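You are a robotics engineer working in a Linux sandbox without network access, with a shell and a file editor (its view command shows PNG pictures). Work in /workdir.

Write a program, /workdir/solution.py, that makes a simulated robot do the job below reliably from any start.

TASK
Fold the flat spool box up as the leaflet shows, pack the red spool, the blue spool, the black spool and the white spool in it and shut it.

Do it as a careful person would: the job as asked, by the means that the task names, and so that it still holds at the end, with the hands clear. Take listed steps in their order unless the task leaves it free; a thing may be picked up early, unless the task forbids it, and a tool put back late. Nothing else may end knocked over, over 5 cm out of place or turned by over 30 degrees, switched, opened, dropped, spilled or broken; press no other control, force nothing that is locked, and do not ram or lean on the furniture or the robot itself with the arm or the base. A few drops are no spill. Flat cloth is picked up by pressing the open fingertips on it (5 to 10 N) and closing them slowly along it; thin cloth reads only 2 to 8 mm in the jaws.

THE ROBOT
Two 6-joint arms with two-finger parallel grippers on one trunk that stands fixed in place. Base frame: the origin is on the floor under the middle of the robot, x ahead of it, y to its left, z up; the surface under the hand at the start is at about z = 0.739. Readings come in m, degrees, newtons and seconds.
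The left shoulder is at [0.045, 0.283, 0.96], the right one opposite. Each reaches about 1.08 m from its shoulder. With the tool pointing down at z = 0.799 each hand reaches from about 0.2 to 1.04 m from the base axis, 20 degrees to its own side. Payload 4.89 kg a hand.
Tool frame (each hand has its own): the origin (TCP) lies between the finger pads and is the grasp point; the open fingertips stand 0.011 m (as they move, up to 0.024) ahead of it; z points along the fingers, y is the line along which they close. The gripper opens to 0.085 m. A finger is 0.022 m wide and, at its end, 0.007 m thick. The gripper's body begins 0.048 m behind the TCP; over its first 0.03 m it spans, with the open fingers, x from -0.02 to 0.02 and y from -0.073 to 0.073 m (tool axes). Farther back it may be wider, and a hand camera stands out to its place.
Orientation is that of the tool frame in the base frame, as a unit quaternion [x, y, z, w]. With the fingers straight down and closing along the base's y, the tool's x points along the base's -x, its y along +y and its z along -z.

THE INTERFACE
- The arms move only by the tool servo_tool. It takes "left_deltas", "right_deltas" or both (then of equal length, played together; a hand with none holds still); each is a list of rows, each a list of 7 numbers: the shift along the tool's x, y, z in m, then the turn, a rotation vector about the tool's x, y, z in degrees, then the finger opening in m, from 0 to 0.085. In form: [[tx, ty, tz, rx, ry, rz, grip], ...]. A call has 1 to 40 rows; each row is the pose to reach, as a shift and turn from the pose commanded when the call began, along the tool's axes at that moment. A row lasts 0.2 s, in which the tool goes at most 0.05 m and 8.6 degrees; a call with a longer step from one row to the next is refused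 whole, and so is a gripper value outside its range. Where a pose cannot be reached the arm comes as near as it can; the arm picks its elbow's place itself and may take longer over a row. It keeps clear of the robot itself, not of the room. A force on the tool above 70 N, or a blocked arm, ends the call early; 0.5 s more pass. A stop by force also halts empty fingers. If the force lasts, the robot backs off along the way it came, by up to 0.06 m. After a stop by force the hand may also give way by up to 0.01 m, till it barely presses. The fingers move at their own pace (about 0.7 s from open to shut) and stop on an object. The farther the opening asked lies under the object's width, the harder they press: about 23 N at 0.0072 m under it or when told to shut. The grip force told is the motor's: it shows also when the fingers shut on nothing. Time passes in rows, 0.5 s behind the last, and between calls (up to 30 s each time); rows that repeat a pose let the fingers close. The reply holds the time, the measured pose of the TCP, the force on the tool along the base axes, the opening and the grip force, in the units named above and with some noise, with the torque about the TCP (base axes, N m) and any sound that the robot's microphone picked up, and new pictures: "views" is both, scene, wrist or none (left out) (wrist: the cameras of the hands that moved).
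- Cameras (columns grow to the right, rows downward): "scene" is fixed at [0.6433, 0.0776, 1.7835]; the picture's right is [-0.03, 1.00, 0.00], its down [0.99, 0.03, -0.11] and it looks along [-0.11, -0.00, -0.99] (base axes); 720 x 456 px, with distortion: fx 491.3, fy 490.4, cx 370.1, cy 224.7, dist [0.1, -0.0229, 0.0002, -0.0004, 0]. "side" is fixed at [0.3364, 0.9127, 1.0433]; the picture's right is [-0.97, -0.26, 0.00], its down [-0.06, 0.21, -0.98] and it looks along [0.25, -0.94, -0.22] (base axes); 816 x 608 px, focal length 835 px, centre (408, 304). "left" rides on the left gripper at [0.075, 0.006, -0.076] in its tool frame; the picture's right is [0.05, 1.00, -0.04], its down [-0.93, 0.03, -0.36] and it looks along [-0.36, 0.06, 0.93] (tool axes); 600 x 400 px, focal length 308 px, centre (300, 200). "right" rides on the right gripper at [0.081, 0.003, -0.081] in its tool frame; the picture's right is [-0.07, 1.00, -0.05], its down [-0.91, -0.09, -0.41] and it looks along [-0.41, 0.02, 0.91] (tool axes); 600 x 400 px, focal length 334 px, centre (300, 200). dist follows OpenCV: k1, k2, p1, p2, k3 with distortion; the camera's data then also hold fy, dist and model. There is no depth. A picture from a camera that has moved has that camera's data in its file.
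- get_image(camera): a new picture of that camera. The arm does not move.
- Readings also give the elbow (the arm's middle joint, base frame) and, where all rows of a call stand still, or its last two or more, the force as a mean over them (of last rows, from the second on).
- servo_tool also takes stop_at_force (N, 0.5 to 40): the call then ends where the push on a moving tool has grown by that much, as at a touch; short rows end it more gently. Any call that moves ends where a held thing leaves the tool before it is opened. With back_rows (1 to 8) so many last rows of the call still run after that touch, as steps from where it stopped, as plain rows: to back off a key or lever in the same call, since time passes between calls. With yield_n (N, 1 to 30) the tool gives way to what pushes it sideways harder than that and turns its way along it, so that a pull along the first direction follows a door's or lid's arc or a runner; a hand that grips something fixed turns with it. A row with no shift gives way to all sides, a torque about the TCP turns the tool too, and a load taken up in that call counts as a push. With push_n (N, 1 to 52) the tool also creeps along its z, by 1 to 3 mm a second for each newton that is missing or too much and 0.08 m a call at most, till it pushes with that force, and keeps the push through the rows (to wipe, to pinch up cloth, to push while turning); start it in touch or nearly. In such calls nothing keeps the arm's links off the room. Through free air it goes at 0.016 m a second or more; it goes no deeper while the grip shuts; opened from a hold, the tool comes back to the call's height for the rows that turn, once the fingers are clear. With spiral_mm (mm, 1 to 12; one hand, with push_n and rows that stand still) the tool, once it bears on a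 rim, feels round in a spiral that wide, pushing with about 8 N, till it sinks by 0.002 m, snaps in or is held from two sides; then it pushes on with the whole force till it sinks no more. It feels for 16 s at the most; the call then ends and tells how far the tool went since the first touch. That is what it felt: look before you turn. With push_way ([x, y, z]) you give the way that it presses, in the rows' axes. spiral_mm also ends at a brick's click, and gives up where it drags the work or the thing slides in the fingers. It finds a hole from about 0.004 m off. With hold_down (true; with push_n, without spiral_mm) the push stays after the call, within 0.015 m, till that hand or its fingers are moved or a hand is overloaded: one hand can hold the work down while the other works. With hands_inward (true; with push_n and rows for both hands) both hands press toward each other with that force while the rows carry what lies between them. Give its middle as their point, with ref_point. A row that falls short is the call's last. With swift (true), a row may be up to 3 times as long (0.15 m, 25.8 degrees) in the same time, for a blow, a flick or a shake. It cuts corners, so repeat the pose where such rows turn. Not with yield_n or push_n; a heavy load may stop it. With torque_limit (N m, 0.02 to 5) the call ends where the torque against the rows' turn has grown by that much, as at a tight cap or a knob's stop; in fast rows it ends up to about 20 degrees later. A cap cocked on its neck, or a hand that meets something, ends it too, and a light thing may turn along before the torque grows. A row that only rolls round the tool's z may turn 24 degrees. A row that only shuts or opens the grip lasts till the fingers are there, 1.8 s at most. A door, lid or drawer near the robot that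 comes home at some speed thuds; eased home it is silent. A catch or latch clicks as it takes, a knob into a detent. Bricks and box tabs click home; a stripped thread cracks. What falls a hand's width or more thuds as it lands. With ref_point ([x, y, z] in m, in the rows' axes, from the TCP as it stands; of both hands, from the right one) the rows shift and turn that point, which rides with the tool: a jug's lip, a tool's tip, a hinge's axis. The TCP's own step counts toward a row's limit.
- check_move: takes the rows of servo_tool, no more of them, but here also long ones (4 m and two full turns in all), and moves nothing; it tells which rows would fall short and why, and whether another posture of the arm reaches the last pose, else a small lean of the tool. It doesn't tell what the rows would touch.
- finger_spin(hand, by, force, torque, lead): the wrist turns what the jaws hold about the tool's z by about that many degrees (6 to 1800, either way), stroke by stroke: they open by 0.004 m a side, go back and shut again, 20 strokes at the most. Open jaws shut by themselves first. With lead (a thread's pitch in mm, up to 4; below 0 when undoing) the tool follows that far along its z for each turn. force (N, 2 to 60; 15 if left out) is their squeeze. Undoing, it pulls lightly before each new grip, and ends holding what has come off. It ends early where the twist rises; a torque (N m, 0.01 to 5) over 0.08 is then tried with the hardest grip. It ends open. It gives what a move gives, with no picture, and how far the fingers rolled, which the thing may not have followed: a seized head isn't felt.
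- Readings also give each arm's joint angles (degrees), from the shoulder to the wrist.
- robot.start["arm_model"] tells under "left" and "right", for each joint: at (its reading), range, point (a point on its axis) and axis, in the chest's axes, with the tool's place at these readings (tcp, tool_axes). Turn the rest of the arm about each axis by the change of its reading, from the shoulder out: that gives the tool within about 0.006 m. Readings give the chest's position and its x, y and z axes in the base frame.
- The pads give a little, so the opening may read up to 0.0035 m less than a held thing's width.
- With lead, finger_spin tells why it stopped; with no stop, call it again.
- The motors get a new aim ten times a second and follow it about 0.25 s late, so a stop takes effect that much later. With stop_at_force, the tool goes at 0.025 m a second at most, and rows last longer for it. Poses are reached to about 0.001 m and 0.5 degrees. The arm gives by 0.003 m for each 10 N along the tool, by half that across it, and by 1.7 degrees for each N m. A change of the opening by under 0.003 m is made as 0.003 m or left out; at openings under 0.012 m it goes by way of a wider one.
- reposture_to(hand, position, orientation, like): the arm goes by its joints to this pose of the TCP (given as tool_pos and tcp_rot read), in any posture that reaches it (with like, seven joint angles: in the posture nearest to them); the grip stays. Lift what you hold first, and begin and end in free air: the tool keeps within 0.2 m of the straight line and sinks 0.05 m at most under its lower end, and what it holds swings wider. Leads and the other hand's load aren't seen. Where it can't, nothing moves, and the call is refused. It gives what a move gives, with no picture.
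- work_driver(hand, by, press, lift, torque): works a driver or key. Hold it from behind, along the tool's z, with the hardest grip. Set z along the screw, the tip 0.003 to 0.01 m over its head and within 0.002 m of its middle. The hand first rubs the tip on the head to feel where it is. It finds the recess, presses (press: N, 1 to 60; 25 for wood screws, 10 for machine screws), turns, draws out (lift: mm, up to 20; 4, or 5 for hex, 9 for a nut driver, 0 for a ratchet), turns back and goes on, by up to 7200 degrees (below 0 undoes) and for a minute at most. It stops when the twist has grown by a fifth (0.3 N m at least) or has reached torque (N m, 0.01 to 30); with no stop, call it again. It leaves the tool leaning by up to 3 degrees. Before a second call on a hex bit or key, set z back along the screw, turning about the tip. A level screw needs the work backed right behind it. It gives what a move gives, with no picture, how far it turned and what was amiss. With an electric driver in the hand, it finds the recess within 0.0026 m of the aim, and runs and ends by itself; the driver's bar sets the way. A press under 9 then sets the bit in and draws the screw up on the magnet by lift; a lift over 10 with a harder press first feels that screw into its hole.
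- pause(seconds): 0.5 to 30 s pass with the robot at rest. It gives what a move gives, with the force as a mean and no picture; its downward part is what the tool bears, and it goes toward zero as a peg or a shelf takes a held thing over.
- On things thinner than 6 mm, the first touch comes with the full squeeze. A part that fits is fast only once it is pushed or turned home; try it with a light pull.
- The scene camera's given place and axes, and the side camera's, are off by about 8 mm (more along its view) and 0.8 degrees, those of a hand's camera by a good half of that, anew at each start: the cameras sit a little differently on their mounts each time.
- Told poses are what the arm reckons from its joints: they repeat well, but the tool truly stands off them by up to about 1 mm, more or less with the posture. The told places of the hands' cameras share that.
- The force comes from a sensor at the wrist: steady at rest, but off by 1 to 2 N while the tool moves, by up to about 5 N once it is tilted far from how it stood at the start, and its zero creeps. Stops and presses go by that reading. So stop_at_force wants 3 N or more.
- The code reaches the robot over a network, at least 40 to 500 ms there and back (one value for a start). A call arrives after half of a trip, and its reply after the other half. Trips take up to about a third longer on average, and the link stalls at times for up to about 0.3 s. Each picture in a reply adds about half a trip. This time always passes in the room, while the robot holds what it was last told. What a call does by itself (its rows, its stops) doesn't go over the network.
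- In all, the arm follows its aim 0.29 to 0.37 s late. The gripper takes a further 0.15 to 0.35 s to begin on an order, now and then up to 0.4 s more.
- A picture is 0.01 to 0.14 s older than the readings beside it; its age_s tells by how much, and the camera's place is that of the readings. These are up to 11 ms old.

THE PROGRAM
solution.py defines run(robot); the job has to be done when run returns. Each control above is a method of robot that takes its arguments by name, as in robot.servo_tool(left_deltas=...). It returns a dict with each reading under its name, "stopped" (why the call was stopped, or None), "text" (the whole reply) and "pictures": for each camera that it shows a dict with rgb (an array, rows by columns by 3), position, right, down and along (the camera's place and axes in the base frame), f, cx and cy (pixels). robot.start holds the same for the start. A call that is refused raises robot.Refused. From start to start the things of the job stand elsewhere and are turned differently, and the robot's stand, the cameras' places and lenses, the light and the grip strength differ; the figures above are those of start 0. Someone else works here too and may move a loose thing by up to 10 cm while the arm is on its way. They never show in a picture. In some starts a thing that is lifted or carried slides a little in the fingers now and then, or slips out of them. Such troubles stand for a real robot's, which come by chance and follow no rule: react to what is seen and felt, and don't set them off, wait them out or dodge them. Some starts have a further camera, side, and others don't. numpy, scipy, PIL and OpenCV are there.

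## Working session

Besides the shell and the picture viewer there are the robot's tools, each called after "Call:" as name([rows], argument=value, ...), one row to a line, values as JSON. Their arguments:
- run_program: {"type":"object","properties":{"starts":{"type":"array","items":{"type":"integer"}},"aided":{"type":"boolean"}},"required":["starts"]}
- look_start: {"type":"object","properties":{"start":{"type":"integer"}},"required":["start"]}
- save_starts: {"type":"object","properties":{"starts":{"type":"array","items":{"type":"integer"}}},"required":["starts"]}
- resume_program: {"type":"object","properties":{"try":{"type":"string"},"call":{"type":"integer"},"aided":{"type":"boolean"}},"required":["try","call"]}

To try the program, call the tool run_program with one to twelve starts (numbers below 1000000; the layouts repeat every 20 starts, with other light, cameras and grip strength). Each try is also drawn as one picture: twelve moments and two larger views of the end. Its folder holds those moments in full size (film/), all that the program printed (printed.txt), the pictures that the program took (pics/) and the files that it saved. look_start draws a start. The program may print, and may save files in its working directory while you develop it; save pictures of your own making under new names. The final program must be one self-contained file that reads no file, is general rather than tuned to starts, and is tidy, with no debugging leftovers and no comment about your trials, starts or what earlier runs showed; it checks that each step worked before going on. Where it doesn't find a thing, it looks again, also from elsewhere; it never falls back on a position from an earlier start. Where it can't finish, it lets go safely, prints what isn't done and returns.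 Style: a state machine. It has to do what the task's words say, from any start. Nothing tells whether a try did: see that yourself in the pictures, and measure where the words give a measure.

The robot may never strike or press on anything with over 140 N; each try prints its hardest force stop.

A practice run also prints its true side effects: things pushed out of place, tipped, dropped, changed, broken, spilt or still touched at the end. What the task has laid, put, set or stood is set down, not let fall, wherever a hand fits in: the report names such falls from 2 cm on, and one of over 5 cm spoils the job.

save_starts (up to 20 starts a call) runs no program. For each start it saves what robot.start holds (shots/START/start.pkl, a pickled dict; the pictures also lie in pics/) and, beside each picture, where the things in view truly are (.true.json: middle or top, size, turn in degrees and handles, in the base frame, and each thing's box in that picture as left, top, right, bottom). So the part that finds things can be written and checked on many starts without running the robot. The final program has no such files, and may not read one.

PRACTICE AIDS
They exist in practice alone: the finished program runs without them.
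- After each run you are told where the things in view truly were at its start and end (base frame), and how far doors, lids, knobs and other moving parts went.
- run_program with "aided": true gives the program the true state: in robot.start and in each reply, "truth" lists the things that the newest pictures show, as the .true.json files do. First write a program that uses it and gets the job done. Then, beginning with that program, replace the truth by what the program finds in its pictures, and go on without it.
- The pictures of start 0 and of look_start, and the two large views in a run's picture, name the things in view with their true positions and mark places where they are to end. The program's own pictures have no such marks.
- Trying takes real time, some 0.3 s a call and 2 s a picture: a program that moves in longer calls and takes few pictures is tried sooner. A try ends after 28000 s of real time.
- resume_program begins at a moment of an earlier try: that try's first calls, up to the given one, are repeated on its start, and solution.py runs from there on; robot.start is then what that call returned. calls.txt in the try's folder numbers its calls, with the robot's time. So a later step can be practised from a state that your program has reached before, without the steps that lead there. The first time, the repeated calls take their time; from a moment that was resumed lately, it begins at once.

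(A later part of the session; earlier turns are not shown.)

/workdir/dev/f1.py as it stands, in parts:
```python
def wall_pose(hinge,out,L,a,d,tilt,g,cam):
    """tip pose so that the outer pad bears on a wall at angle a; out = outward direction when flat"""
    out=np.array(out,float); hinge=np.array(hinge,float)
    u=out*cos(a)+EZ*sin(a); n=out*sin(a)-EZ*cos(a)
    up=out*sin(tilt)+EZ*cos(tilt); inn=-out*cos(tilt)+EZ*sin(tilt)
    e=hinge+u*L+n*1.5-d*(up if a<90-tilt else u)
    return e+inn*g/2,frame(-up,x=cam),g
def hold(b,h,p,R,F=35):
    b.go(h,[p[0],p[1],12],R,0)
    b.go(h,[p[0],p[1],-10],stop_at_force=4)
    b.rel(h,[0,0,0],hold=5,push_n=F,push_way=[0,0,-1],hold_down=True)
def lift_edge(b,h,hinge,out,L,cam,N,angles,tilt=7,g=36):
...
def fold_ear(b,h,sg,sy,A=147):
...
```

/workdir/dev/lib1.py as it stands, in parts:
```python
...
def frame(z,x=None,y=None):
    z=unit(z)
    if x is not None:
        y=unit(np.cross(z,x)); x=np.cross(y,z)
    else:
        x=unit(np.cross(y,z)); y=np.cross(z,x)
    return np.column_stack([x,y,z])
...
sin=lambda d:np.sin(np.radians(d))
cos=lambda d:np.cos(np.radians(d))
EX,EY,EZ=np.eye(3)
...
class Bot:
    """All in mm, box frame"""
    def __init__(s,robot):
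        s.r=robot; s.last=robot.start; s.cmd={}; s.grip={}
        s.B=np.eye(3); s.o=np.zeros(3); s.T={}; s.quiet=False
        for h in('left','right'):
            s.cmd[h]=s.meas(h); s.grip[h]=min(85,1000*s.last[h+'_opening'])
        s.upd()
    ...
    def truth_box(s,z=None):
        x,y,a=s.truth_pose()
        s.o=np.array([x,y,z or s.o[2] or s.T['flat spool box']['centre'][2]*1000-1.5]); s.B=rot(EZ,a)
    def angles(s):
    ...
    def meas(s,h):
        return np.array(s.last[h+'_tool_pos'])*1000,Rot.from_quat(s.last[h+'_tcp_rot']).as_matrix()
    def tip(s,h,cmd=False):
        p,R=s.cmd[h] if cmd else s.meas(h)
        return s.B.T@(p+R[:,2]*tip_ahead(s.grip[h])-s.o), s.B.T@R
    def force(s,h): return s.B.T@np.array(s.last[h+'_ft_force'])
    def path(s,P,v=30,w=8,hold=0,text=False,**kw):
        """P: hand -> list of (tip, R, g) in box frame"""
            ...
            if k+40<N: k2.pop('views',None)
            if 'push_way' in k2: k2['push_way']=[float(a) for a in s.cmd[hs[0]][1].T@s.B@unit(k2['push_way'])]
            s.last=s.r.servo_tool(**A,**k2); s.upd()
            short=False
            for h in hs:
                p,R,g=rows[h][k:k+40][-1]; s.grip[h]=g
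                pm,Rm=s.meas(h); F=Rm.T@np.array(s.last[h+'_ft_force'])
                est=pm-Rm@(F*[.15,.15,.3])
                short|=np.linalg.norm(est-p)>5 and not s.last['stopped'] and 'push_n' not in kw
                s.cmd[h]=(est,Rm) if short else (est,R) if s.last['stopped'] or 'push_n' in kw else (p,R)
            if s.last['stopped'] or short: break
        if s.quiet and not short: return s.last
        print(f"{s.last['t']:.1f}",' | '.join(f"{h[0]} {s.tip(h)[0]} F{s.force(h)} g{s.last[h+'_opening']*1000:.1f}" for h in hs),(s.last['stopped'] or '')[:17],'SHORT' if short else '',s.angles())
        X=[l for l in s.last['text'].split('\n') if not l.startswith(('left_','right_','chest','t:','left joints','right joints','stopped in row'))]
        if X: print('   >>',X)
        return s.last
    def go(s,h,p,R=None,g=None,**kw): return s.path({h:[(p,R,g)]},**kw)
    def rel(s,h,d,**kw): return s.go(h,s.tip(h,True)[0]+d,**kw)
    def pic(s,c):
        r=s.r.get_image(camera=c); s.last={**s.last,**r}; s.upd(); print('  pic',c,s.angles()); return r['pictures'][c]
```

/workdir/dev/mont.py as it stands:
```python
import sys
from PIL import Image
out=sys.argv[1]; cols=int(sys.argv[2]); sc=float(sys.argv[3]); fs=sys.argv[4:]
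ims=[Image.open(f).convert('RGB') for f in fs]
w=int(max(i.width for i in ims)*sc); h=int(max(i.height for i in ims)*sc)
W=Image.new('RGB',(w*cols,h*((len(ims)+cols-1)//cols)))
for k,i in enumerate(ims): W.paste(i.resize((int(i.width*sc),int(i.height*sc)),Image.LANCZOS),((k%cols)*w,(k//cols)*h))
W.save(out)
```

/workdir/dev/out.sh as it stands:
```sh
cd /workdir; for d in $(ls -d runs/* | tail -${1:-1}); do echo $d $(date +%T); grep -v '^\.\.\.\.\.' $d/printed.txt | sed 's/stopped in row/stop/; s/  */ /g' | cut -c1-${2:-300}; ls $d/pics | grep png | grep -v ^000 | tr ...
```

```bash
cd /workdir && bash dev/out.sh | cut -c1-200
```

```text
runs/016_start10 08:55:23
 pic side lbe=-18 lfe=-18 ls=88 rbe=-14 rs=87 box 607.0,-76.7,4.5
85.9 r [ 0.7 -159.9 119.7] F[ 0.2 0.6 -0.2] g0.0 rfe=-14
88.1 r [111.5 -89.3 12.9] F[-0.2 0.5 0.5] g0.0 
92.3 r [ 54.8 -68.2 13.1] F[-0. -0.6 -0.2] g0.0 rfe=144 rs=84
peak [-0.1 -0.5 -0.3]
103.6 r [ 60.2 -103.5 63. ] F[0.4 0.6 0.3] g0.0 rfe=86 rs=83
106.0 r [-111.4 -89.8 12.8] F[-0.4 0.2 0.1] g0.0 
110.3 r [-54.6 -68.7 12.7] F[ 1.2 -0.7 0.3] g0.0 lfe=144 ls=86
peak [ 1.3 -0.2 0.1]
121.6 r [ -59.7 -104. 63.3] F[0.7 0.9 0.3] g0.0 lfe=85 ls=84
 pic side 
 pic side fw=46 iw=1 wt=14
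144.7 r [ 0.2 -136.1 91.3] F[ 0.3 1. -0.2] g40.1 
146.5 r [ 0.1 -186.2 42.8] F[-0. 0.9 0.6] g34.0 box 607.6,-76.2,4.2
149.3 r [ -0.1 -114.4 71.4] F[ 0. -0.9 0.1] g33.6 fw=83 iw=3 lfe=88 rfe=88 wt=18
151.3 r [ -0.2 -98.8 74.1] F[-0.2 -1.3 0. ] g33.6 fw=91 iw=4 lfe=91 rfe=91 wt=20
153.2 r [ 0.1 -87.8 69.1] F[ 0.8 -2.2 1.7] g34.0 iw=9 lfe=92 rfe=92 wt=30
155.0 r [ -0.1 -78.2 61.1] F[ 1.5 -0.5 4.6] g34.4 iw=12 lfe=94 rfe=94 wt=43
156.6 r [ -0.1 -75.1 53.4] F[ 1. -0.4 4.5] g34.4 lfe=97 rfe=97 wt=58
158.2 r [ -0.1 -73.4 44.5] F[ 0.9 -0.2 5. ] g34.0 iw=13 lfe=100 ls=85 rfe=100 rs=85 wt=73
159.6 r [ 0.2 -72.4 38.6] F[-2.9 1. 8.2] g34.8 iw=18 ls=87 rs=87 wt=79
161.1 r [ -0. -72.9 29.8] F[-0.7 0.1 4.7] g34.8 iw=22 lfe=95 ls=90 rfe=95 rs=90 wt=92
162.5 r [ 0.1 -72.8 24.2] F[-1.8 1.5 6.8] g35.2 iw=26 lfe=94 ls=91 rfe=94 rs=91 wt=98
163.9 r [ -0.1 -72.3 16.8] F[-0.8 2.7 7.1] g36.5 iw=40 lfe=93 rfe=93
 pic side 
166.8 r [ -0.7 -74.6 16.6] F[-2.1 -3.8 7.4] g27.9 iw=42 lfe=91 rfe=91
169.1 r [ -0.7 -77.2 16.1] F[-1. -4.2 5.1] g22.4 iw=51 lfe=90 rfe=90
171.3 r [ -0.4 -79.3 16.1] F[-1.7 -3.3 5.7] g19.6 fw=89 iw=59 lfe=90 rfe=90 wt=97
172.9 r [ -0.5 -79.7 16.2] F[-2.3 -0.1 4.9] g19.2 iw=62 ls=90 rs=90 wt=95
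174.5 r [ -0.6 -80. 16.4] F[-0.9 1.6 4. ] g18.8 iw=65 wt=93
176.2 r [ -0.5 -80.1 16.4] F[-4.3 1.4 12.7] g18.4 iw=66
177.8 r [ -0.2 -80.7 12.8] F[-0.5 1.9 1.7] g30.8 fw=88 iw=58
179.0 r [ -0.3 -81.7 72.5] F[-0.2 0.3 -0.8] g30.4 fw=52 iw=36 lfe=86 ls=88 rfe=86 rs=87 wt=57
 pic side 
 pic right 
041_side.png 042_side.png 056_side.png 069_side.png 084_side.png 095_side.png 096_right.png 73 179.5 s get_image
```

```bash
cd /workdir && grep -n "163.9\|121.6\|144.7\|149.3" runs/016_start10/calls.txt; cat > dev/e3.py <<'EOF'
def run(robot):
    b=Bot(robot); b.pic('side'); b.truth_box(743.7); h='right'
    g=34; R=frame(-EZ,x=-EX)
    P=lambda y,z,g=g:([0,y-g/2,z],R,g)
    b.path({h:[P(-58,12),P(-60,6)]},v=3,hold=1)
    for y in range(-63,-90,-3):
        b.path({h:[P(y,6+(-63-y)*.12)]},hold=1)
    b.pic('side')
    b.path({h:[P(-60,9)]},hold=1)
    print('.'*3000)
EOF
sed -i 's/short|=np.linalg.norm(est-p)>5/short|=np.linalg.norm(est-p)>9/' dev/lib1.py
cat dev/lib1.py dev/f1.py dev/e3.py > solution.py
```

```text
39:39 121.6 s servo_tool
51:51 144.7 s servo_tool
53:53 149.3 s servo_tool
62:62 163.9 s servo_tool
```

```bash
cd /workdir && python - <<'EOF'
s=open('/workdir/dev/lib1.py').read()
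s=s.replace("s.cmd[h]=s.meas(h); s.grip","p,R=s.meas(h); s.cmd[h]=(p-R@(R.T@np.array(s.last[h+'_ft_force'])*[.15,.15,.3]),R); s.grip")
open('/workdir/dev/lib1.py','w').write(s)
EOF
cat dev/lib1.py dev/f1.py dev/e3.py > solution.py
```

```text
(no output)
```

Call:
resume_program(try="016_start10", call=62, aided=true)

```text
start 10: the program ran to its end; ended at 180 s after 13 calls; force stops 0; side effects: reel box is still touched; picture: runs/017_start10/film.png
truly, at the start (base frame, m): flat spool box middle [0.605, -0.076, 0.745], turned 4.0 degrees; red spool middle [0.582, 0.312, 0.755], turned -46.0 degrees; flat spool box inside top [0.605, -0.074, 0.747], turned 4.0 degrees; blue spool middle [0.504, -0.378, 0.755], turned -70.0 degrees; black spool middle [0.702, -0.356, 0.755], turned -160.0 degrees; white spool middle [0.849, 0.16, 0.755], turned -143.0 degrees; flat spool box inner wall middle [0.617, -0.227, 0.745], turned to 0.0 degrees (shut 90.0, open 0.0); flat spool box wall top middle [0.615, -0.205, 0.745], turned to 0.0 degrees (shut 90.0, open 0.0); flat spool box left lid wing middle [0.497, 0.126, 0.745], turned to 0.0 degrees (shut 90.0, open 0.0); flat spool box lid middle [0.589, 0.131, 0.745], turned to 0.0 degrees (shut 90.0, open 0.0); flat spool box left front ear middle [0.513, -0.191, 0.745], turned to 0.0 degrees (shut 90.0, open 0.0); flat spool box lid flap middle [0.582, 0.227, 0.745], turned to 0.0 degrees (shut 90.0, open 0.0); flat spool box front wall middle [0.614, -0.182, 0.745], turned to -0.0 degrees (shut 90.0, open 0.0); flat spool box back wall middle [0.597, 0.03, 0.745], turned to -0.0 degrees (shut 90.0, open 0.0); flat spool box left back ear middle [0.497, 0.021, 0.745], turned to 0.0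 degrees (shut 90.0, open 0.0); flat spool box right lid wing middle [0.68, 0.14, 0.745], turned to 0.0 degrees (shut 90.0, open 0.0)
truly, at the end (base frame, m): flat spool box middle [0.608, -0.079, 0.745], turned 4.0 degrees; red spool middle [0.582, 0.312, 0.755], turned -46.0 degrees; flat spool box inside top [0.607, -0.077, 0.747], turned 4.0 degrees; blue spool middle [0.504, -0.378, 0.755], turned -70.0 degrees; black spool middle [0.702, -0.356, 0.755], turned -160.0 degrees; white spool middle [0.849, 0.16, 0.755], turned -143.0 degrees; flat spool box inner wall middle [0.613, -0.159, 0.767], turned to 101.5 degrees (shut 90.0, open 0.0); flat spool box wall top middle [0.614, -0.162, 0.785], turned to 77.2 degrees (shut 90.0, open 0.0); flat spool box front wall middle [0.614, -0.166, 0.765], turned to 89.4 degrees (shut 90.0, open 0.0); flat spool box back wall middle [0.6, 0.027, 0.745], turned to 0.0 degrees (shut 90.0, open 0.0); flat spool box right front ear middle [0.671, -0.158, 0.765], turned to 89.5 degrees (shut 90.0, open 0.0); flat spool box left front ear middle [0.557, -0.166, 0.765], turned to 89.5 degrees (shut 90.0, open 0.0); flat spool box right back ear middle [0.687, 0.032, 0.765], turned to -13.9 degrees (shut 90.0, open 0.0); flat spool box left back ear middle [0.512, 0.019, 0.765], turned to -18.3 degrees (shut 90.0, open 0.0); flat spool box left side middle [0.526, -0.085, 0.765], turned to 90.5 degrees (shut 90.0, open 0.0); flat spool box right side middle [0.689, -0.073, 0.765], turned to 90.4 degrees (shut 90.0, open 0.0)
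truly, parts that move: flat spool box inner wall turns from 90 (shut) to 0 (open) degrees: 0 at the start, 0 to 108.9 on the way, 101.5 at the end; flat spool box wall top turns from 90 (shut) to 0 (open) degrees: 0 at the start, 0 to 98.5 on the way, 77.2 at the end; flat spool box left lid wing turns from 90 (shut) to 0 (open) degrees: 0 at the start, 0 to 0 on the way, 0 at the end; flat spool box lid turns from 90 (shut) to 0 (open) degrees: 0 at the start, 0 to 0 on the way, -0 at the end; flat spool box left front ear turns from 90 (shut) to 0 (open) degrees: 0 at the start, -18.4 to 143.6 on the way, 89.5 at the end; flat spool box lid flap turns from 90 (shut) to 0 (open) degrees: 0 at the start, 0 to 0 on the way, 0 at the end; flat spool box front wall turns from 90 (shut) to 0 (open) degrees: -0 at the start, -0 to 91.2 on the way, 89.4 at the end; flat spool box back wall turns from 90 (shut) to 0 (open) degrees: -0 at the start, -0 to -0 on the way, 0 at the end
.................................................................................................................................................................................................................................................................................................................................................................................................................................................................................................................................................................................................................................................................................................................................................................................................................................................................................................................................................................................................................................................................................................................................................................................................................................................................................................................................................................................................................................................................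..................................................................................................................................................................................................................................................................................................................................................................................................................................................................................................................................................................................................................................................................................................................................................................................................................................................................................................................................................................................................................................................................................................................................
```

```bash
cd /workdir && bash dev/out.sh | cut -c1-200
```

```text
runs/017_start10 09:00:05
 pic side fw=91 iw=40 lbe=-18 lfe=93 ls=91 rbe=-14 rfe=93 rs=91 wt=98 box 607.6,-76.4,4.4
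166.2 r [ -0.6 -76.9 6.6] F[-0.2 2.4 3.4] g34.4 iw=50 lfe=91 rfe=91
167.4 r [ -0.6 -79.1 5.6] F[0.5 4.8 0.2] g34.8 iw=54 lfe=90 rfe=90
168.7 r [ -0.6 -82. 5.6] F[ 0.4 5.2 -0.2] g34.8 fw=89 iw=58 wt=98
169.9 r [ -0.8 -83.3 5.4] F[-1.2 10.7 -0.4] g35.5 iw=59
171.1 r [ -0.8 -84.4 5.7] F[ 0.1 15.6 -2.2] g36.5 iw=60 wt=97 box 607.6,-77.0,4.2
173.1 r [ -0.8 -86.7 5.3] F[ 0. 18.4 -2.2] g37.2 iw=66 wt=93 box 607.6,-77.8,4.2
174.4 r [ -0.9 -91. 6.2] F[ 1.3 14.6 -3.2] g36.9 iw=85 wt=80
175.6 r [ -1.1 -93.8 6.3] F[ 1. 14.5 -3.9] g36.5 iw=95 wt=75
176.8 r [ -1.1 -97.8 6.5] F[ 1.3 12.1 -4.3] g35.9 iw=106 wt=70 box 607.6,-78.8,4.2
178.0 r [ -1.3 -100.3 6.5] F[ 1. 13.8 -5.1] g36.5 fw=90 iw=109 wt=71
 pic side 
179.6 r [ -0.9 -78.1 8.6] F[-0.6 0.1 0.2] g34.4 iw=102 wt=77
085_side.png 098_side.png 75 179.6 s servo_tool
```

```bash
cd /workdir
cat > dev/e3.py <<'EOF'
def run(robot):
    b=Bot(robot); b.pic('side'); b.truth_box(743.7); h='right'
    R=frame(-EZ,x=-EX)
    b.path({h:[([0,-83,10],R,34),([0,-83,55],),([0,-82,55],R,0)]},hold=2)
    b.go(h,[0,-82,35],stop_at_force=4)
    for F in (10,20,30,45): b.rel(h,[0,0,0],hold=4,push_n=F)
    b.last=robot.pause(seconds=8); print(b.angles())
    b.rel(h,[0,0,30]); b.pic('side')
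    b.rel('left',[0,40,100]); b.go('left',[0,170,120],R,0)
    hold(b,h,[0,-40],frame([0,sin(25),-cos(25)],x=-EX),25)
    b.truth_box()
    fold_ear(b,'left',1,1)
    fold_ear(b,'left',-1,1)
    b.pic('side')
    print('.'*3000)
EOF
cat dev/lib1.py dev/f1.py dev/e3.py > solution.py
```

```text
(no output)
```

Call:
resume_program(try="017_start10", call=75, aided=true)

```text
start 10: the program ran to its end; ended at 245 s after 24 calls; force stops 0; side effects: reel box roll is still touched; picture: runs/018_start10/film.png
truly, at the start (base frame, m): flat spool box middle [0.605, -0.076, 0.745], turned 4.0 degrees; red spool middle [0.582, 0.312, 0.755], turned -46.0 degrees; flat spool box inside top [0.605, -0.074, 0.747], turned 4.0 degrees; blue spool middle [0.504, -0.378, 0.755], turned -70.0 degrees; black spool middle [0.702, -0.356, 0.755], turned -160.0 degrees; white spool middle [0.849, 0.16, 0.755], turned -143.0 degrees; flat spool box inner wall middle [0.617, -0.227, 0.745], turned to 0.0 degrees (shut 90.0, open 0.0); flat spool box wall top middle [0.615, -0.205, 0.745], turned to 0.0 degrees (shut 90.0, open 0.0); flat spool box left lid wing middle [0.497, 0.126, 0.745], turned to 0.0 degrees (shut 90.0, open 0.0); flat spool box lid middle [0.589, 0.131, 0.745], turned to 0.0 degrees (shut 90.0, open 0.0); flat spool box left front ear middle [0.513, -0.191, 0.745], turned to 0.0 degrees (shut 90.0, open 0.0); flat spool box lid flap middle [0.582, 0.227, 0.745], turned to 0.0 degrees (shut 90.0, open 0.0); flat spool box front wall middle [0.614, -0.182, 0.745], turned to -0.0 degrees (shut 90.0, open 0.0); flat spool box back wall middle [0.597, 0.03, 0.745], turned to -0.0 degrees (shut 90.0, open 0.0); flat spool box left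 back ear middle [0.497, 0.021, 0.745], turned to 0.0 degrees (shut 90.0, open 0.0); flat spool box right lid wing middle [0.68, 0.14, 0.745], turned to 0.0 degrees (shut 90.0, open 0.0)
truly, at the end (base frame, m): flat spool box middle [0.608, -0.078, 0.746], turned 4.0 degrees; red spool middle [0.582, 0.312, 0.755], turned -46.0 degrees; flat spool box inside top [0.608, -0.077, 0.747], turned 4.0 degrees; blue spool middle [0.504, -0.378, 0.755], turned -70.0 degrees; black spool middle [0.702, -0.356, 0.755], turned -160.0 degrees; white spool middle [0.849, 0.16, 0.755], turned -143.0 degrees; flat spool box inner wall middle [0.614, -0.158, 0.765], turned to 85.0 degrees (shut 90.0, open 0.0); flat spool box wall top middle [0.614, -0.161, 0.784], turned to 93.9 degrees (shut 90.0, open 0.0); flat spool box front wall middle [0.614, -0.165, 0.765], turned to 89.4 degrees (shut 90.0, open 0.0); flat spool box left front ear middle [0.557, -0.166, 0.765], turned to 89.5 degrees (shut 90.0, open 0.0); flat spool box left back ear middle [0.543, 0.002, 0.765], turned to 86.5 degrees (shut 90.0, open 0.0); flat spool box left side middle [0.527, -0.084, 0.765], turned to 90.4 degrees (shut 90.0, open 0.0); flat spool box right side middle [0.689, -0.072, 0.765], turned to 90.3 degrees (shut 90.0, open 0.0); flat spool box back wall middle [0.6, 0.028, 0.746], turned to -0.0 degrees (shut 90.0, open 0.0); flat spool box left lid wing middle [0.501, 0.124, 0.745], turned to 0.0 degrees (shut 90.0, open 0.0); flat spool box right back ear middle [0.661, 0.013, 0.765], turned to 80.5 degrees (shut 90.0, open 0.0)
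truly, parts that move: flat spool box inner wall turns from 90 (shut) to 0 (open) degrees: 0 at the start, 0 to 108.9 on the way, 85 at the end; flat spool box wall top turns from 90 (shut) to 0 (open) degrees: 0 at the start, 0 to 98.5 on the way, 93.9 at the end; flat spool box left lid wing turns from 90 (shut) to 0 (open) degrees: 0 at the start, 0 to 0 on the way, 0 at the end; flat spool box lid turns from 90 (shut) to 0 (open) degrees: 0 at the start, 0 to 0.1 on the way, 0.1 at the end; flat spool box left front ear turns from 90 (shut) to 0 (open) degrees: 0 at the start, 0 to 92.8 on the way, 89.5 at the end; flat spool box lid flap turns from 90 (shut) to 0 (open) degrees: 0 at the start, 0 to 0 on the way, 0 at the end; flat spool box front wall turns from 90 (shut) to 0 (open) degrees: -0 at the start, -0 to 90.8 on the way, 89.4 at the end; flat spool box back wall turns from 90 (shut) to 0 (open) degrees: -0 at the start, -0.1 to -0 on the way, -0 at the end
...................................................................................................................................................................................................................................................................................................................................................................................................................................................................................................................................................................................................................................................................................................................................................................................................................................................................................................................................................................................................................................................................................................................................................................................................................................................................................................................................................................................................................................................................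................................................................................................................................................................................................................................................................................................................................................................................................................................................................................................................................................................................................................................................................................................................................................................................................................................................................................................................................................................................................................................................................................................................................
```

```bash
cd /workdir && bash dev/out.sh | cut -c1-200
```

```text
runs/018_start10 09:03:41
 pic side fw=89 iw=101 lbe=-18 lfe=90 ls=90 rbe=-14 rs=90 wt=77 box 607.7,-79.0,4.1
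181.9 r [ 0.4 -82.3 55.1] F[-0. 0.8 -0.2] g0.0 iw=100 wt=79
183.5 r [ 0.5 -82.6 42.5] F[0.4 0.8 0.5] g0.0 stop 1 iw=96 wt=83
 >> ['heard: click, click']
185.4 r [ 0.4 -82.4 42. ] F[-1.6 0.3 10.6] g0.0 
187.2 r [ 0.7 -81.2 41.3] F[-3.9 0.9 19.6] g0.0 fw=90 iw=91 wt=88
189.0 r [ 0.4 -81.2 41. ] F[-9.9 1.6 31.9] g0.0 iw=85 wt=94
190.8 r [ 0.4 -81.1 40.9] F[-9.9 0.9 43.2] g0.0 

200.6 r [ 0.7 -82.1 51.6] F[-0.4 0.2 0.3] g0.0 fw=89
 pic side 
202.5 l [-1.9 96.2 88.3] F[-1.5 0.5 0.9] g0.0 
204.1 l [ -1.9 171.9 116.5] F[ 0.6 -0.4 0.2] g0.0 
205.7 r [ -0.5 -42.7 11.9] F[-2.3 -2.3 16.8] g0.0 fw=91
206.9 r [ -0.6 -41.7 12.2] F[-0.3 0.6 3.5] g0.0 stop 1 fw=89 box 607.6,-78.3,4.3
208.9 r [ -0.4 -42. 11.7] F[-2.8 0.1 26.3] g0.0 
211.3 l [108.7 93. 8. ] F[ 0.2 -0.3 0.4] g0.0 
215.6 l [51.9 71.8 7.9] F[-0. 1.1 0.4] g0.0 rbe=137
peak [-0.1 0.9 0.4]
226.9 l [ 57.7 106.7 58.5] F[ 0.4 -0.2 0.2] g0.0 rbe=80
229.3 l [-114.5 94.1 8.8] F[ 0.4 -0. 0.1] g0.0 
233.5 l [-57.7 72.5 7.9] F[0.6 1. 1. ] g0.0 lbe=146
peak [0.7 0.5 0.9]
244.9 l [-63.1 107. 58.7] F[ 0.1 0.4 -0.2] g0.0 lbe=86
 pic side 
101_side.png 112_side.png 129_side.png 99 245.1 s get_image
```

```bash
cd /workdir
python - <<'EOF'
s=open('/workdir/dev/lib1.py').read()
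s=s.replace("""or 'push_n' in kw else (p,R)
""","""or 'push_n' in kw else (p,R)
                if np.linalg.norm(F)<2.5 and np.linalg.norm(pm-s.cmd[h][0])>1.6: s.cmd[h]=(pm,s.cmd[h][1])
                if np.linalg.norm(F)<2.5 and Rot.from_matrix(Rm.T@s.cmd[h][1]).magnitude()>.015: s.cmd[h]=(s.cmd[h][0],Rm)
""")
open('/workdir/dev/lib1.py','w').write(s)
EOF
cat >> dev/f1.py <<'EOF'
def raise_back(b,h):
    hinge=np.array([0,86.65,1.5]); out=EY; cam=-EX; L=232.5
    lift_edge(b,h,[0,288.7,1.5],out,31.3,cam,15,np.arange(4,41,4),tilt=6,g=40)
    p=b.tip(h,True)[0]
    b.path({h:[(p+out*4-EZ*7,),(p+out*8-EZ*12,),(p+out*16-EZ*12,)]},v=4); b.truth_box()
    def W(a,d): return wall_pose(hinge,out,L,a,d,np.interp(a,[30,100],[45,10]),40,cam)
    p,R_,g=W(2,2); p[2]=20.5; b.path({h:[(p+out*8+EZ*10,R_),(p+out*8,),(p-out*3,)]})
    for a in (5,10,20,35,50,65,80,90,100,105):
        b.path({h:[W(a,min(20,6+a))]},hold=1)
    b.last=b.r.pause(seconds=8); print('peak',b.angles(),b.force(h))
    b.path({h:[W(a,20) for a in np.linspace(100,35,8)]},hold=1)
    b.rel(h,[0,50,20])
EOF
cat > dev/e3.py <<'EOF'
def run(robot):
    b=Bot(robot); b.pic('side'); b.truth_box(743.7); h='right'; b.quiet=True
    R=frame(-EZ,x=-EX)
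    b.path({h:[([0,-83,10],R,34),([0,-83,55],),([0,-82,55],R,0)]},hold=2)
    b.go(h,[0,-82,35],stop_at_force=4)
    b.rel(h,[0,0,0],hold=8,push_n=21)
    b.rel(h,[0,0,30]); b.pic('side')
    b.rel('left',[0,40,100]); b.go('left',[0,170,120],R,0)
    b.go(h,[0,-5,70])
    hold(b,h,[0,-5],frame([0,sin(20),-cos(20)],x=-EX),35)
    b.truth_box()
    fold_ear(b,'left',1,1)
    fold_ear(b,'left',-1,1)
    b.go('left',[0,350,100],R,views='both'); b.quiet=False
    raise_back(b,'left')
    b.pic('side')
    print('.'*3000)
EOF
cat dev/lib1.py dev/f1.py dev/e3.py > solution.py
```

```text
(no output)
```

Call:
resume_program(try="017_start10", call=75, aided=true)

```text
start 10: the program ran to its end; ended at 281 s after 41 calls; force stops 1, the hardest at 72 N; side effects: reel box is still touched; picture: runs/019_start10/film.png
truly, at the start (base frame, m): flat spool box middle [0.605, -0.076, 0.745], turned 4.0 degrees; red spool middle [0.582, 0.312, 0.755], turned -46.0 degrees; flat spool box inside top [0.605, -0.074, 0.747], turned 4.0 degrees; blue spool middle [0.504, -0.378, 0.755], turned -70.0 degrees; black spool middle [0.702, -0.356, 0.755], turned -160.0 degrees; white spool middle [0.849, 0.16, 0.755], turned -143.0 degrees; flat spool box inner wall middle [0.617, -0.227, 0.745], turned to 0.0 degrees (shut 90.0, open 0.0); flat spool box wall top middle [0.615, -0.205, 0.745], turned to 0.0 degrees (shut 90.0, open 0.0); flat spool box left lid wing middle [0.497, 0.126, 0.745], turned to 0.0 degrees (shut 90.0, open 0.0); flat spool box lid middle [0.589, 0.131, 0.745], turned to 0.0 degrees (shut 90.0, open 0.0); flat spool box left front ear middle [0.513, -0.191, 0.745], turned to 0.0 degrees (shut 90.0, open 0.0); flat spool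 box lid flap middle [0.582, 0.227, 0.745], turned to 0.0 degrees (shut 90.0, open 0.0); flat spool box front wall middle [0.614, -0.182, 0.745], turned to -0.0 degrees (shut 90.0, open 0.0); flat spool box back wall middle [0.597, 0.03, 0.745], turned to -0.0 degrees (shut 90.0, open 0.0); flat spool box left back ear middle [0.497, 0.021, 0.745], turned to 0.0 degrees (shut 90.0, open 0.0); flat spool box right lid wing middle [0.68, 0.14, 0.745], turned to 0.0 degrees (shut 90.0, open 0.0)
truly, at the end (base frame, m): flat spool box middle [0.61, -0.081, 0.745], turned 4.0 degrees; red spool middle [0.582, 0.312, 0.755], turned -46.0 degrees; flat spool box inside top [0.61, -0.08, 0.747], turned 4.0 degrees; blue spool middle [0.504, -0.378, 0.755], turned -70.0 degrees; black spool middle [0.702, -0.356, 0.755], turned -160.0 degrees; white spool middle [0.849, 0.16, 0.755], turned -143.0 degrees; flat spool box inner wall middle [0.615, -0.161, 0.765], turned to 88.9 degrees (shut 90.0, open 0.0); flat spool box wall top middle [0.616, -0.165, 0.785], turned to 90.1 degrees (shut 90.0, open 0.0); flat spool box front wall middle [0.616, -0.168, 0.765], turned to 89.2 degrees (shut 90.0, open 0.0); flat spool box right side middle [0.691, -0.076, 0.765], turned to 90.3 degrees (shut 90.0, open 0.0); flat spool box left side middle [0.529, -0.087, 0.765], turned to 90.4 degrees (shut 90.0, open 0.0); flat spool box right back ear middle [0.663, 0.007, 0.765], turned to 85.4 degrees (shut 90.0, open 0.0); flat spool box left back ear middle [0.545, -0.001, 0.765], turned to 86.5 degrees (shut 90.0, open 0.0); flat spool box back wall middle [0.602, 0.025, 0.745], turned to 0.0 degrees (shut 90.0, open 0.0); flat spool box lid flap middle [0.589, 0.221, 0.75], turned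 to 18.0 degrees (shut 90.0, open 0.0); flat spool box lid middle [0.595, 0.125, 0.745], turned to -0.0 degrees (shut 90.0, open 0.0)
truly, parts that move: flat spool box inner wall turns from 90 (shut) to 0 (open) degrees: 0 at the start, 0 to 101.6 on the way, 88.9 at the end; flat spool box wall top turns from 90 (shut) to 0 (open) degrees: 0 at the start, 0 to 90.1 on the way, 90.1 at the end; flat spool box left lid wing turns from 90 (shut) to 0 (open) degrees: 0 at the start, 0 to 0 on the way, 0 at the end; flat spool box lid turns from 90 (shut) to 0 (open) degrees: 0 at the start, 0 to 2.2 on the way, -0 at the end; flat spool box left front ear turns from 90 (shut) to 0 (open) degrees: 0 at the start, 0 to 89.5 on the way, 89.5 at the end; flat spool box lid flap turns from 90 (shut) to 0 (open) degrees: 0 at the start, 0 to 43.6 on the way, 18 at the end; flat spool box front wall turns from 90 (shut) to 0 (open) degrees: -0 at the start, -0 to 89.6 on the way, 89.2 at the end; flat spool box back wall turns from 90 (shut) to 0 (open) degrees: -0 at the start, -0 to -0 on the way, 0 at the end
...........................................................................................................................................................................................................................................................................................................................................................................................................................................................................................................................................................................................................................................................................................................................................................................................................................................................................................................................................................................................................................................................................................................................................................................................................................................................................................................................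........................................................................................................................................................................................................................................................................................................................................................................................................................................................................................................................................................................................................................................................................................................................................................................................................................................................................................................................................................................................................................................................................................................................................................................................................................................................................
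```

```bash
cd /workdir && bash dev/out.sh | cut -c1-200
```

```text
runs/019_start10 09:09:16
 pic side fw=89 iw=101 lbe=-18 lfe=90 ls=90 rbe=-14 rs=90 wt=77 box 607.7,-79.0,4.1
 pic side iw=89 wt=90
peak rbe=144 [-0.2 1.4 -0.1]
peak lbe=146 rbe=85 box 608.8,-78.6,3.8 [0.3 0.3 0.7]
239.8 l [ 0.5 304.4 11.7] F[0. 0.1 0.8] g40.1 lbe=86
241.3 l [ 0.7 304.2 2.9] F[ 0.6 -0.1 1.4] g40.1 stop 1 
243.5 l [ 0.7 297.2 2.4] F[-0.6 14. 0.7] g42.4 
246.3 l [ 0.8 288.6 23.6] F[-0.7 11. 4.2] g42.0 lf=44
249.2 l [ 0.8 301.1 10.9] F[0. 0.1 0.8] g40.1 lf=15
251.5 l [ 0.8 307.5 24.8] F[-4.2 1.7 3.3] g40.1 stop 7 
 >> ['stops so far: 1, the hardest at 72 N']
252.8 l [ 0.1 299.4 27. ] F[-3.1 6.6 2.1] g40.9 lf=18 box 609.5,-80.7,3.9
 >> ['stops so far: 1, the hardest at 72 N']
254.0 l [ -0.5 293.3 43. ] F[-2.6 6.5 1.2] g41.2 lid=2 lf=36 box 609.7,-81.7,4.0
 >> ['stops so far: 1, the hardest at 72 N']
255.4 l [ -0.9 277.7 79.8] F[-3.5 1.5 0.8] g40.5 lf=18
 >> ['stops so far: 1, the hardest at 72 N']
257.1 l [ -0.8 249.3 132.3] F[-3.3 1.4 1.1] g40.5 
 >> ['stops so far: 1, the hardest at 72 N']
258.8 l [ -1.5 208.5 172.8] F[-2.4 1.5 1. ] g40.5 lid=-0
 >> ['stops so far: 1, the hardest at 72 N']
260.4 l [ -1.7 159.4 201.5] F[-2.1 1.2 1. ] g40.5 
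 >> ['stops so far: 1, the hardest at 72 N']
262.7 l [ -1.3 105.1 215.2] F[-0.8 1.3 1.1] g40.5 
 >> ['stops so far: 1, the hardest at 72 N']
264.1 l [ -0.1 69.3 219.4] F[-0.8 0.6 1. ] g40.5 
 >> ['stops so far: 1, the hardest at 72 N']
265.5 l [ -0.2 32.4 214.1] F[-0.7 1.1 0.8] g40.5 
 >> ['stops so far: 1, the hardest at 72 N']
266.7 l [ -0.5 14.7 210.2] F[-0.5 0.8 1.1] g40.5 
 >> ['stops so far: 1, the hardest at 72 N']
peak [-0.5 0.8 1. ]
279.5 l [ 0.1 250.9 135.1] F[-2.8 1.2 1.4] g40.5 
 >> ['stops so far: 1, the hardest at 72 N']
280.7 l [ 0.1 301.4 154.7] F[-2.8 0.9 1.2] g40.5 
 >> ['stops so far: 1, the hardest at 72 N']
 pic side 
102_side.png 107_side.png 126_left.png 126_scene.png 149_side.png 116 280.9 s get_image
```

```bash
cd /workdir && sed -i "s/'stopped in row'))\]/'stopped in row','stops so far'))]/" dev/lib1.py && cat > dev/e4.py <<'EOF'
def run(robot):
    b=Bot(robot); c=robot.start['pictures']['side']; P=np.array(c['position'])*1000; A=np.array(c['along']); D=np.array(c['down']); Rr=np.array(c['right'])
    out=[]
    for g,x in ((0,-A),(27,-A),(55,-A),(85,-A),(0,Rr)):
        b.go('left',P+A*400+D*90,frame(D,x=x),g,hold=3); p=b.pic('side'); out.append((p,b.meas('left'),g))
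    pickle.dump(out,open('grip.pkl','wb'))
    print('.'*3000)
EOF
cat dev/lib1.py dev/e4.py > solution.py
```

```text
(no output)
```

Call:
run_program(starts=[0], aided=true)

```text
start 0: the program ran to its end; ended at 16 s after 10 calls; force stops 0; side effects: none; picture: runs/020_start0/film.png
truly, at the start (base frame, m): flat spool box middle [0.633, 0.008, 0.741], turned -13.0 degrees; red spool middle [0.571, 0.399, 0.751], turned -99.0 degrees; flat spool box inside top [0.633, 0.01, 0.742], turned -13.0 degrees; blue spool middle [0.74, -0.238, 0.751], turned 87.0 degrees; black spool middle [0.503, 0.286, 0.751], turned -131.0 degrees; white spool middle [0.525, -0.241, 0.751], turned -79.0 degrees; flat spool box inner wall middle [0.598, -0.139, 0.741], turned to 0.0 degrees (shut 90.0, open 0.0); flat spool box wall top middle [0.603, -0.117, 0.741], turned to 0.0 degrees (shut 90.0, open 0.0); flat spool box front wall middle [0.609, -0.095, 0.741], turned to -0.0 degrees (shut 90.0, open 0.0); flat spool box right front ear middle [0.707, -0.119, 0.741], turned to 0.0 degrees (shut 90.0, open 0.0); flat spool box left lid wing middle [0.592, 0.234, 0.741], turned to 0.0 degrees (shut 90.0, open 0.0); flat spool box left back ear middle [0.559, 0.134, 0.741], turned to 0.0 degrees (shut 90.0, open 0.0); flat spool box left front ear middle [0.51, -0.073, 0.741], turned to 0.0 degrees (shut 90.0, open 0.0); flat spool box right side middle [0.732, -0.015, 0.741], turned to 0.0 degrees (shut 90.0, open 0.0); flat spool box lid middle [0.68, 0.21, 0.741], turned to 0.0 degrees (shut 90.0, open 0.0); flat spool box back wall middle [0.657, 0.112, 0.741], turned to -0.0 degrees (shut 90.0, open 0.0)
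truly, at the end (base frame, m): flat spool box middle [0.633, 0.008, 0.741], turned -13.0 degrees; red spool middle [0.571, 0.399, 0.751], turned -99.0 degrees; flat spool box inside top [0.633, 0.01, 0.742], turned -13.0 degrees; blue spool middle [0.74, -0.238, 0.751], turned 87.0 degrees; black spool middle [0.503, 0.286, 0.751], turned -131.0 degrees; white spool middle [0.525, -0.241, 0.751], turned -79.0 degrees; flat spool box inner wall middle [0.598, -0.139, 0.741], turned to 0.0 degrees (shut 90.0, open 0.0); flat spool box wall top middle [0.603, -0.117, 0.741], turned to 0.0 degrees (shut 90.0, open 0.0); flat spool box front wall middle [0.609, -0.095, 0.741], turned to -0.0 degrees (shut 90.0, open 0.0); flat spool box right front ear middle [0.707, -0.119, 0.741], turned to 0.0 degrees (shut 90.0, open 0.0); flat spool box left front ear middle [0.51, -0.073, 0.741], turned to 0.0 degrees (shut 90.0, open 0.0); flat spool box right side middle [0.732, -0.015, 0.741], turned to 0.0 degrees (shut 90.0, open 0.0); flat spool box left lid wing middle [0.592, 0.234, 0.741], turned to 0.0 degrees (shut 90.0, open 0.0); flat spool box left side middle [0.535, 0.032, 0.741], turned to 0.0 degrees (shut 90.0, open 0.0); flat spool box lid flap middle [0.702, 0.304, 0.741], turned to 0.0 degrees (shut 90.0, open 0.0); leaflet middle [0.937, -0.006, 0.872], turned -91.0 degrees
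truly, parts that move: flat spool box inner wall turns from 90 (shut) to 0 (open) degrees: 0 at the start, 0 to 0 on the way, 0 at the end; flat spool box wall top turns from 90 (shut) to 0 (open) degrees: 0 at the start, 0 to 0 on the way, 0 at the end; flat spool box front wall turns from 90 (shut) to 0 (open) degrees: -0 at the start, -0 to -0 on the way, -0 at the end; flat spool box right front ear turns from 90 (shut) to 0 (open) degrees: 0 at the start, 0 to 0 on the way, 0 at the end; flat spool box left lid wing turns from 90 (shut) to 0 (open) degrees: 0 at the start, 0 to 0 on the way, 0 at the end; flat spool box left back ear turns from 90 (shut) to 0 (open) degrees: 0 at the start, 0 to 0 on the way, 0 at the end; flat spool box left front ear turns from 90 (shut) to 0 (open) degrees: 0 at the start, 0 to 0 on the way, 0 at the end; flat spool box right side turns from 90 (shut) to 0 (open) degrees: 0 at the start, 0 to 0 on the way, 0 at the end
................................................................................................................................................................................................................................................................................................................................................................................................................................................................................................................................................................................................................................................................................................................................................................................................................................................................................................................................................................................................................................................................................................................................................................................................................................................................................................................................................................................................................................................................................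...................................................................................................................................................................................................................................................................................................................................................................................................................................................................................................................................................................................................................................................................................................................................................................................................................................................................................................................................................................................................................................................................................................................
```

```bash
cd /workdir && cat > dev/gr.py <<'EOF'
import pickle,numpy as np,cv2,glob
D=pickle.load(open(glob.glob('runs/020*/grip.pkl')[0],'rb')); O=[]
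for i,(c,(p,R),g) in enumerate(D):
    S=2.6; ax=1 if i<4 else 0
    u=np.arange(-10 if i<4 else -70,85 if i<4 else 110,1/S); v=np.arange(-200,35,1/S); U,V=np.meshgrid(u,v)
    W=p+U[...,None]*R[:,ax]+V[...,None]*R[:,2]-np.array(c['position'])*1000
    z=W@np.array(c['along']); x=W@np.array(c['right'])/z*c['f']+c['cx']; y=W@np.array(c['down'])/z*c['f']+c['cy']
    im=cv2.remap(np.array(c['rgb']),x.astype('f4'),y.astype('f4'),cv2.INTER_CUBIC); im=(255*(im/255.)**.55).astype('u1')
    ov=im.copy()
    for k in range(-200,120,10):
        cv2.line(ov,(int((k-u[0])*S),0),(int((k-u[0])*S),999),(255,0,0) if k%50==0 else (255,255,0)); cv2.line(ov,(0,int((k-v[0])*S)),(999,int((k-v[0])*S)),(255,0,0) if k%50==0 else (255,255,0))
    O.append(cv2.addWeighted(im,.75,ov,.25,0))
cv2.imwrite('dev/m0.png',np.hstack(O)[...,::-1])
EOF
python dev/gr.py
```

```text
(no output)
```

View /workdir/dev/m0.png

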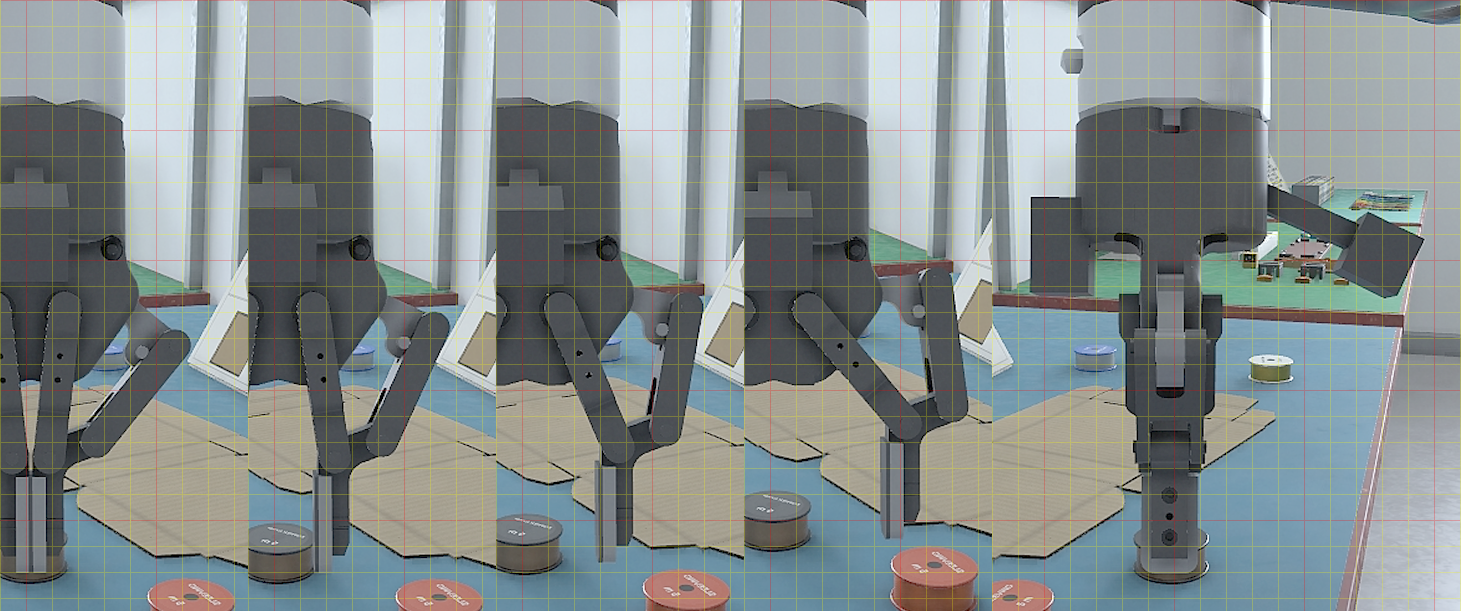

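```bash
cd /workdir
ls runs/019_start10/film; python - <<'EOF'
s=open('/workdir/dev/f1.py').read()
a=s.index('    def W(a,d): return wall_pose(hinge,out,L,a,d,np.interp(a,[30,100]'); b=s.index("    b.last=b.r.pause(seconds=8); print('peak',b.angles(),b.force(h))\n    b.path({h:[W(a,20)")
s=s[:a]+'''    def W(a,d): return wall_pose(hinge,out,L,a,d,np.interp(a,[2,18,35,100],[20,45,45,-15]),40,cam)
    p,R_,g=W(2,4); b.path({h:[(p+out*8+EZ*4,R_),(p+out*8,),(p-out*2,)]},hold=1)
    for a in (5,10,20,35,50,65,80,90,100,105):
        p,R_,g=W(a,np.interp(a,[10,35],[4,20])); b.path({h:[(p-out*2,R_)]},v=10,hold=1)
'''+s[b:]
open('/workdir/dev/f1.py','w').write(s)
EOF
cat > dev/e3.py <<'EOF'
def run(robot):
    b=Bot(robot); b.pic('side'); b.truth_box(743.7)
    raise_back(b,'left')
    b.pic('side')
    print('.'*3000)
EOF
cat dev/lib1.py dev/f1.py dev/e3.py > solution.py; grep -B1 "239.8" runs/019_start10/calls.txt
```

```text
00_178s.png
01_189s.png
02_201s.png
03_201s.png
04_214s.png
05_232s.png
06_238s.png
07_252s.png
08_266s.png
09_266s.png
10_281s.png
11_281s.png
96 237.6 s servo_tool
97 239.8 s servo_tool
```

```bash
cd /workdir && python dev/mont.py dev/m0.png 2 0.8 runs/019_start10/film/07_252s.png runs/019_start10/pics/126_scene.png
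```

```text
(no output)
```

View /workdir/dev/m0.png

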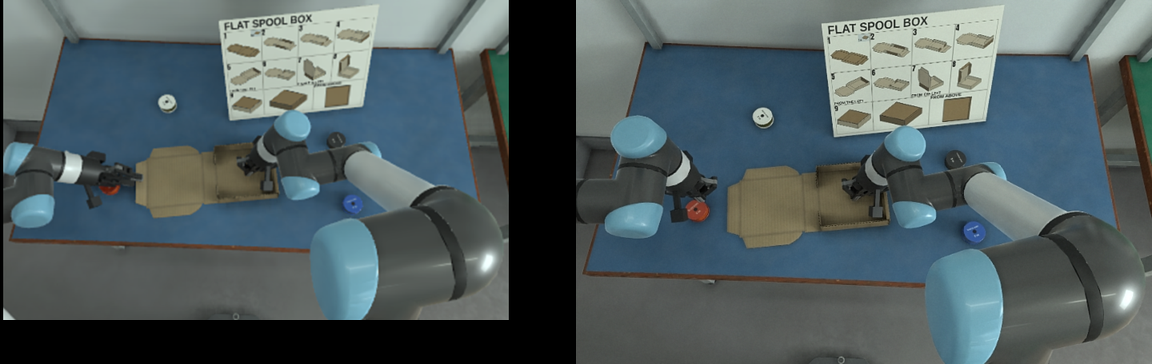

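Call:
resume_program(try="019_start10", call=96, aided=true)

```text
start 10: the program ran to its end; ended at 286 s after 21 calls; force stops 0; side effects: reel box is still touched; picture: runs/021_start10/film.png
truly, at the start (base frame, m): flat spool box middle [0.605, -0.076, 0.745], turned 4.0 degrees; red spool middle [0.582, 0.312, 0.755], turned -46.0 degrees; flat spool box inside top [0.605, -0.074, 0.747], turned 4.0 degrees; blue spool middle [0.504, -0.378, 0.755], turned -70.0 degrees; black spool middle [0.702, -0.356, 0.755], turned -160.0 degrees; white spool middle [0.849, 0.16, 0.755], turned -143.0 degrees; flat spool box inner wall middle [0.617, -0.227, 0.745], turned to 0.0 degrees (shut 90.0, open 0.0); flat spool box wall top middle [0.615, -0.205, 0.745], turned to 0.0 degrees (shut 90.0, open 0.0); flat spool box left lid wing middle [0.497, 0.126, 0.745], turned to 0.0 degrees (shut 90.0, open 0.0); flat spool box lid middle [0.589, 0.131, 0.745], turned to 0.0 degrees (shut 90.0, open 0.0); flat spool box left front ear middle [0.513, -0.191, 0.745], turned to 0.0 degrees (shut 90.0, open 0.0); flat spool box lid flap middle [0.582, 0.227, 0.745], turned to 0.0 degrees (shut 90.0, open 0.0); flat spool box front wall middle [0.614, -0.182, 0.745], turned to -0.0 degrees (shut 90.0, open 0.0); flat spool box back wall middle [0.597, 0.03, 0.745], turned to -0.0 degrees (shut 90.0, open 0.0); flat spool box left back ear middle [0.497, 0.021, 0.745], turned to 0.0 degrees (shut 90.0, open 0.0); flat spool box right lid wing middle [0.68, 0.14, 0.745], turned to 0.0 degrees (shut 90.0, open 0.0)
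truly, at the end (base frame, m): flat spool box middle [0.61, -0.079, 0.745], turned 4.0 degrees; red spool middle [0.582, 0.312, 0.755], turned -46.0 degrees; flat spool box inside top [0.61, -0.077, 0.747], turned 4.0 degrees; blue spool middle [0.504, -0.378, 0.755], turned -70.0 degrees; black spool middle [0.702, -0.356, 0.755], turned -160.0 degrees; white spool middle [0.849, 0.16, 0.755], turned -143.0 degrees; flat spool box inner wall middle [0.615, -0.158, 0.765], turned to 88.9 degrees (shut 90.0, open 0.0); flat spool box lid flap middle [0.594, 0.172, 0.886], turned to 18.7 degrees (shut 90.0, open 0.0); flat spool box wall top middle [0.615, -0.162, 0.785], turned to 90.1 degrees (shut 90.0, open 0.0); flat spool box front wall middle [0.615, -0.166, 0.765], turned to 89.2 degrees (shut 90.0, open 0.0); flat spool box right side middle [0.691, -0.074, 0.765], turned to 90.3 degrees (shut 90.0, open 0.0); flat spool box left side middle [0.529, -0.084, 0.765], turned to 90.4 degrees (shut 90.0, open 0.0); flat spool box right back ear middle [0.663, 0.01, 0.765], turned to 85.6 degrees (shut 90.0, open 0.0); flat spool box left back ear middle [0.545, 0.002, 0.765], turned to 86.5 degrees (shut 90.0, open 0.0); flat spool box back wall middle [0.603, 0.023, 0.758], turned to 39.6 degrees (shut 90.0, open 0.0); flat spool box lid middle [0.598, 0.101, 0.822], turned to -0.7 degrees (shut 90.0, open 0.0)
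truly, parts that move: flat spool box inner wall turns from 90 (shut) to 0 (open) degrees: 0 at the start, 0 to 101.6 on the way, 88.9 at the end; flat spool box wall top turns from 90 (shut) to 0 (open) degrees: 0 at the start, 0 to 90.1 on the way, 90.1 at the end; flat spool box left lid wing turns from 90 (shut) to 0 (open) degrees: 0 at the start, 0 to 0 on the way, 0 at the end; flat spool box lid turns from 90 (shut) to 0 (open) degrees: 0 at the start, -0.7 to 14.9 on the way, -0.7 at the end; flat spool box left front ear turns from 90 (shut) to 0 (open) degrees: 0 at the start, 0 to 89.5 on the way, 89.5 at the end; flat spool box lid flap turns from 90 (shut) to 0 (open) degrees: 0 at the start, 0 to 43.4 on the way, 18.7 at the end; flat spool box front wall turns from 90 (shut) to 0 (open) degrees: -0 at the start, -0 to 89.6 on the way, 89.2 at the end; flat spool box back wall turns from 90 (shut) to 0 (open) degrees: -0 at the start, -0 to 90.6 on the way, 39.6 at the end
....................................................................................................................................................................................................................................................................................................................................................................................................................................................................................................................................................................................................................................................................................................................................................................................................................................................................................................................................................................................................................................................................................................................................................................................................................................................................................................................................................................................................................................................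...............................................................................................................................................................................................................................................................................................................................................................................................................................................................................................................................................................................................................................................................................................................................................................................................................................................................................................................................................................................................................................................................................................................................................
```

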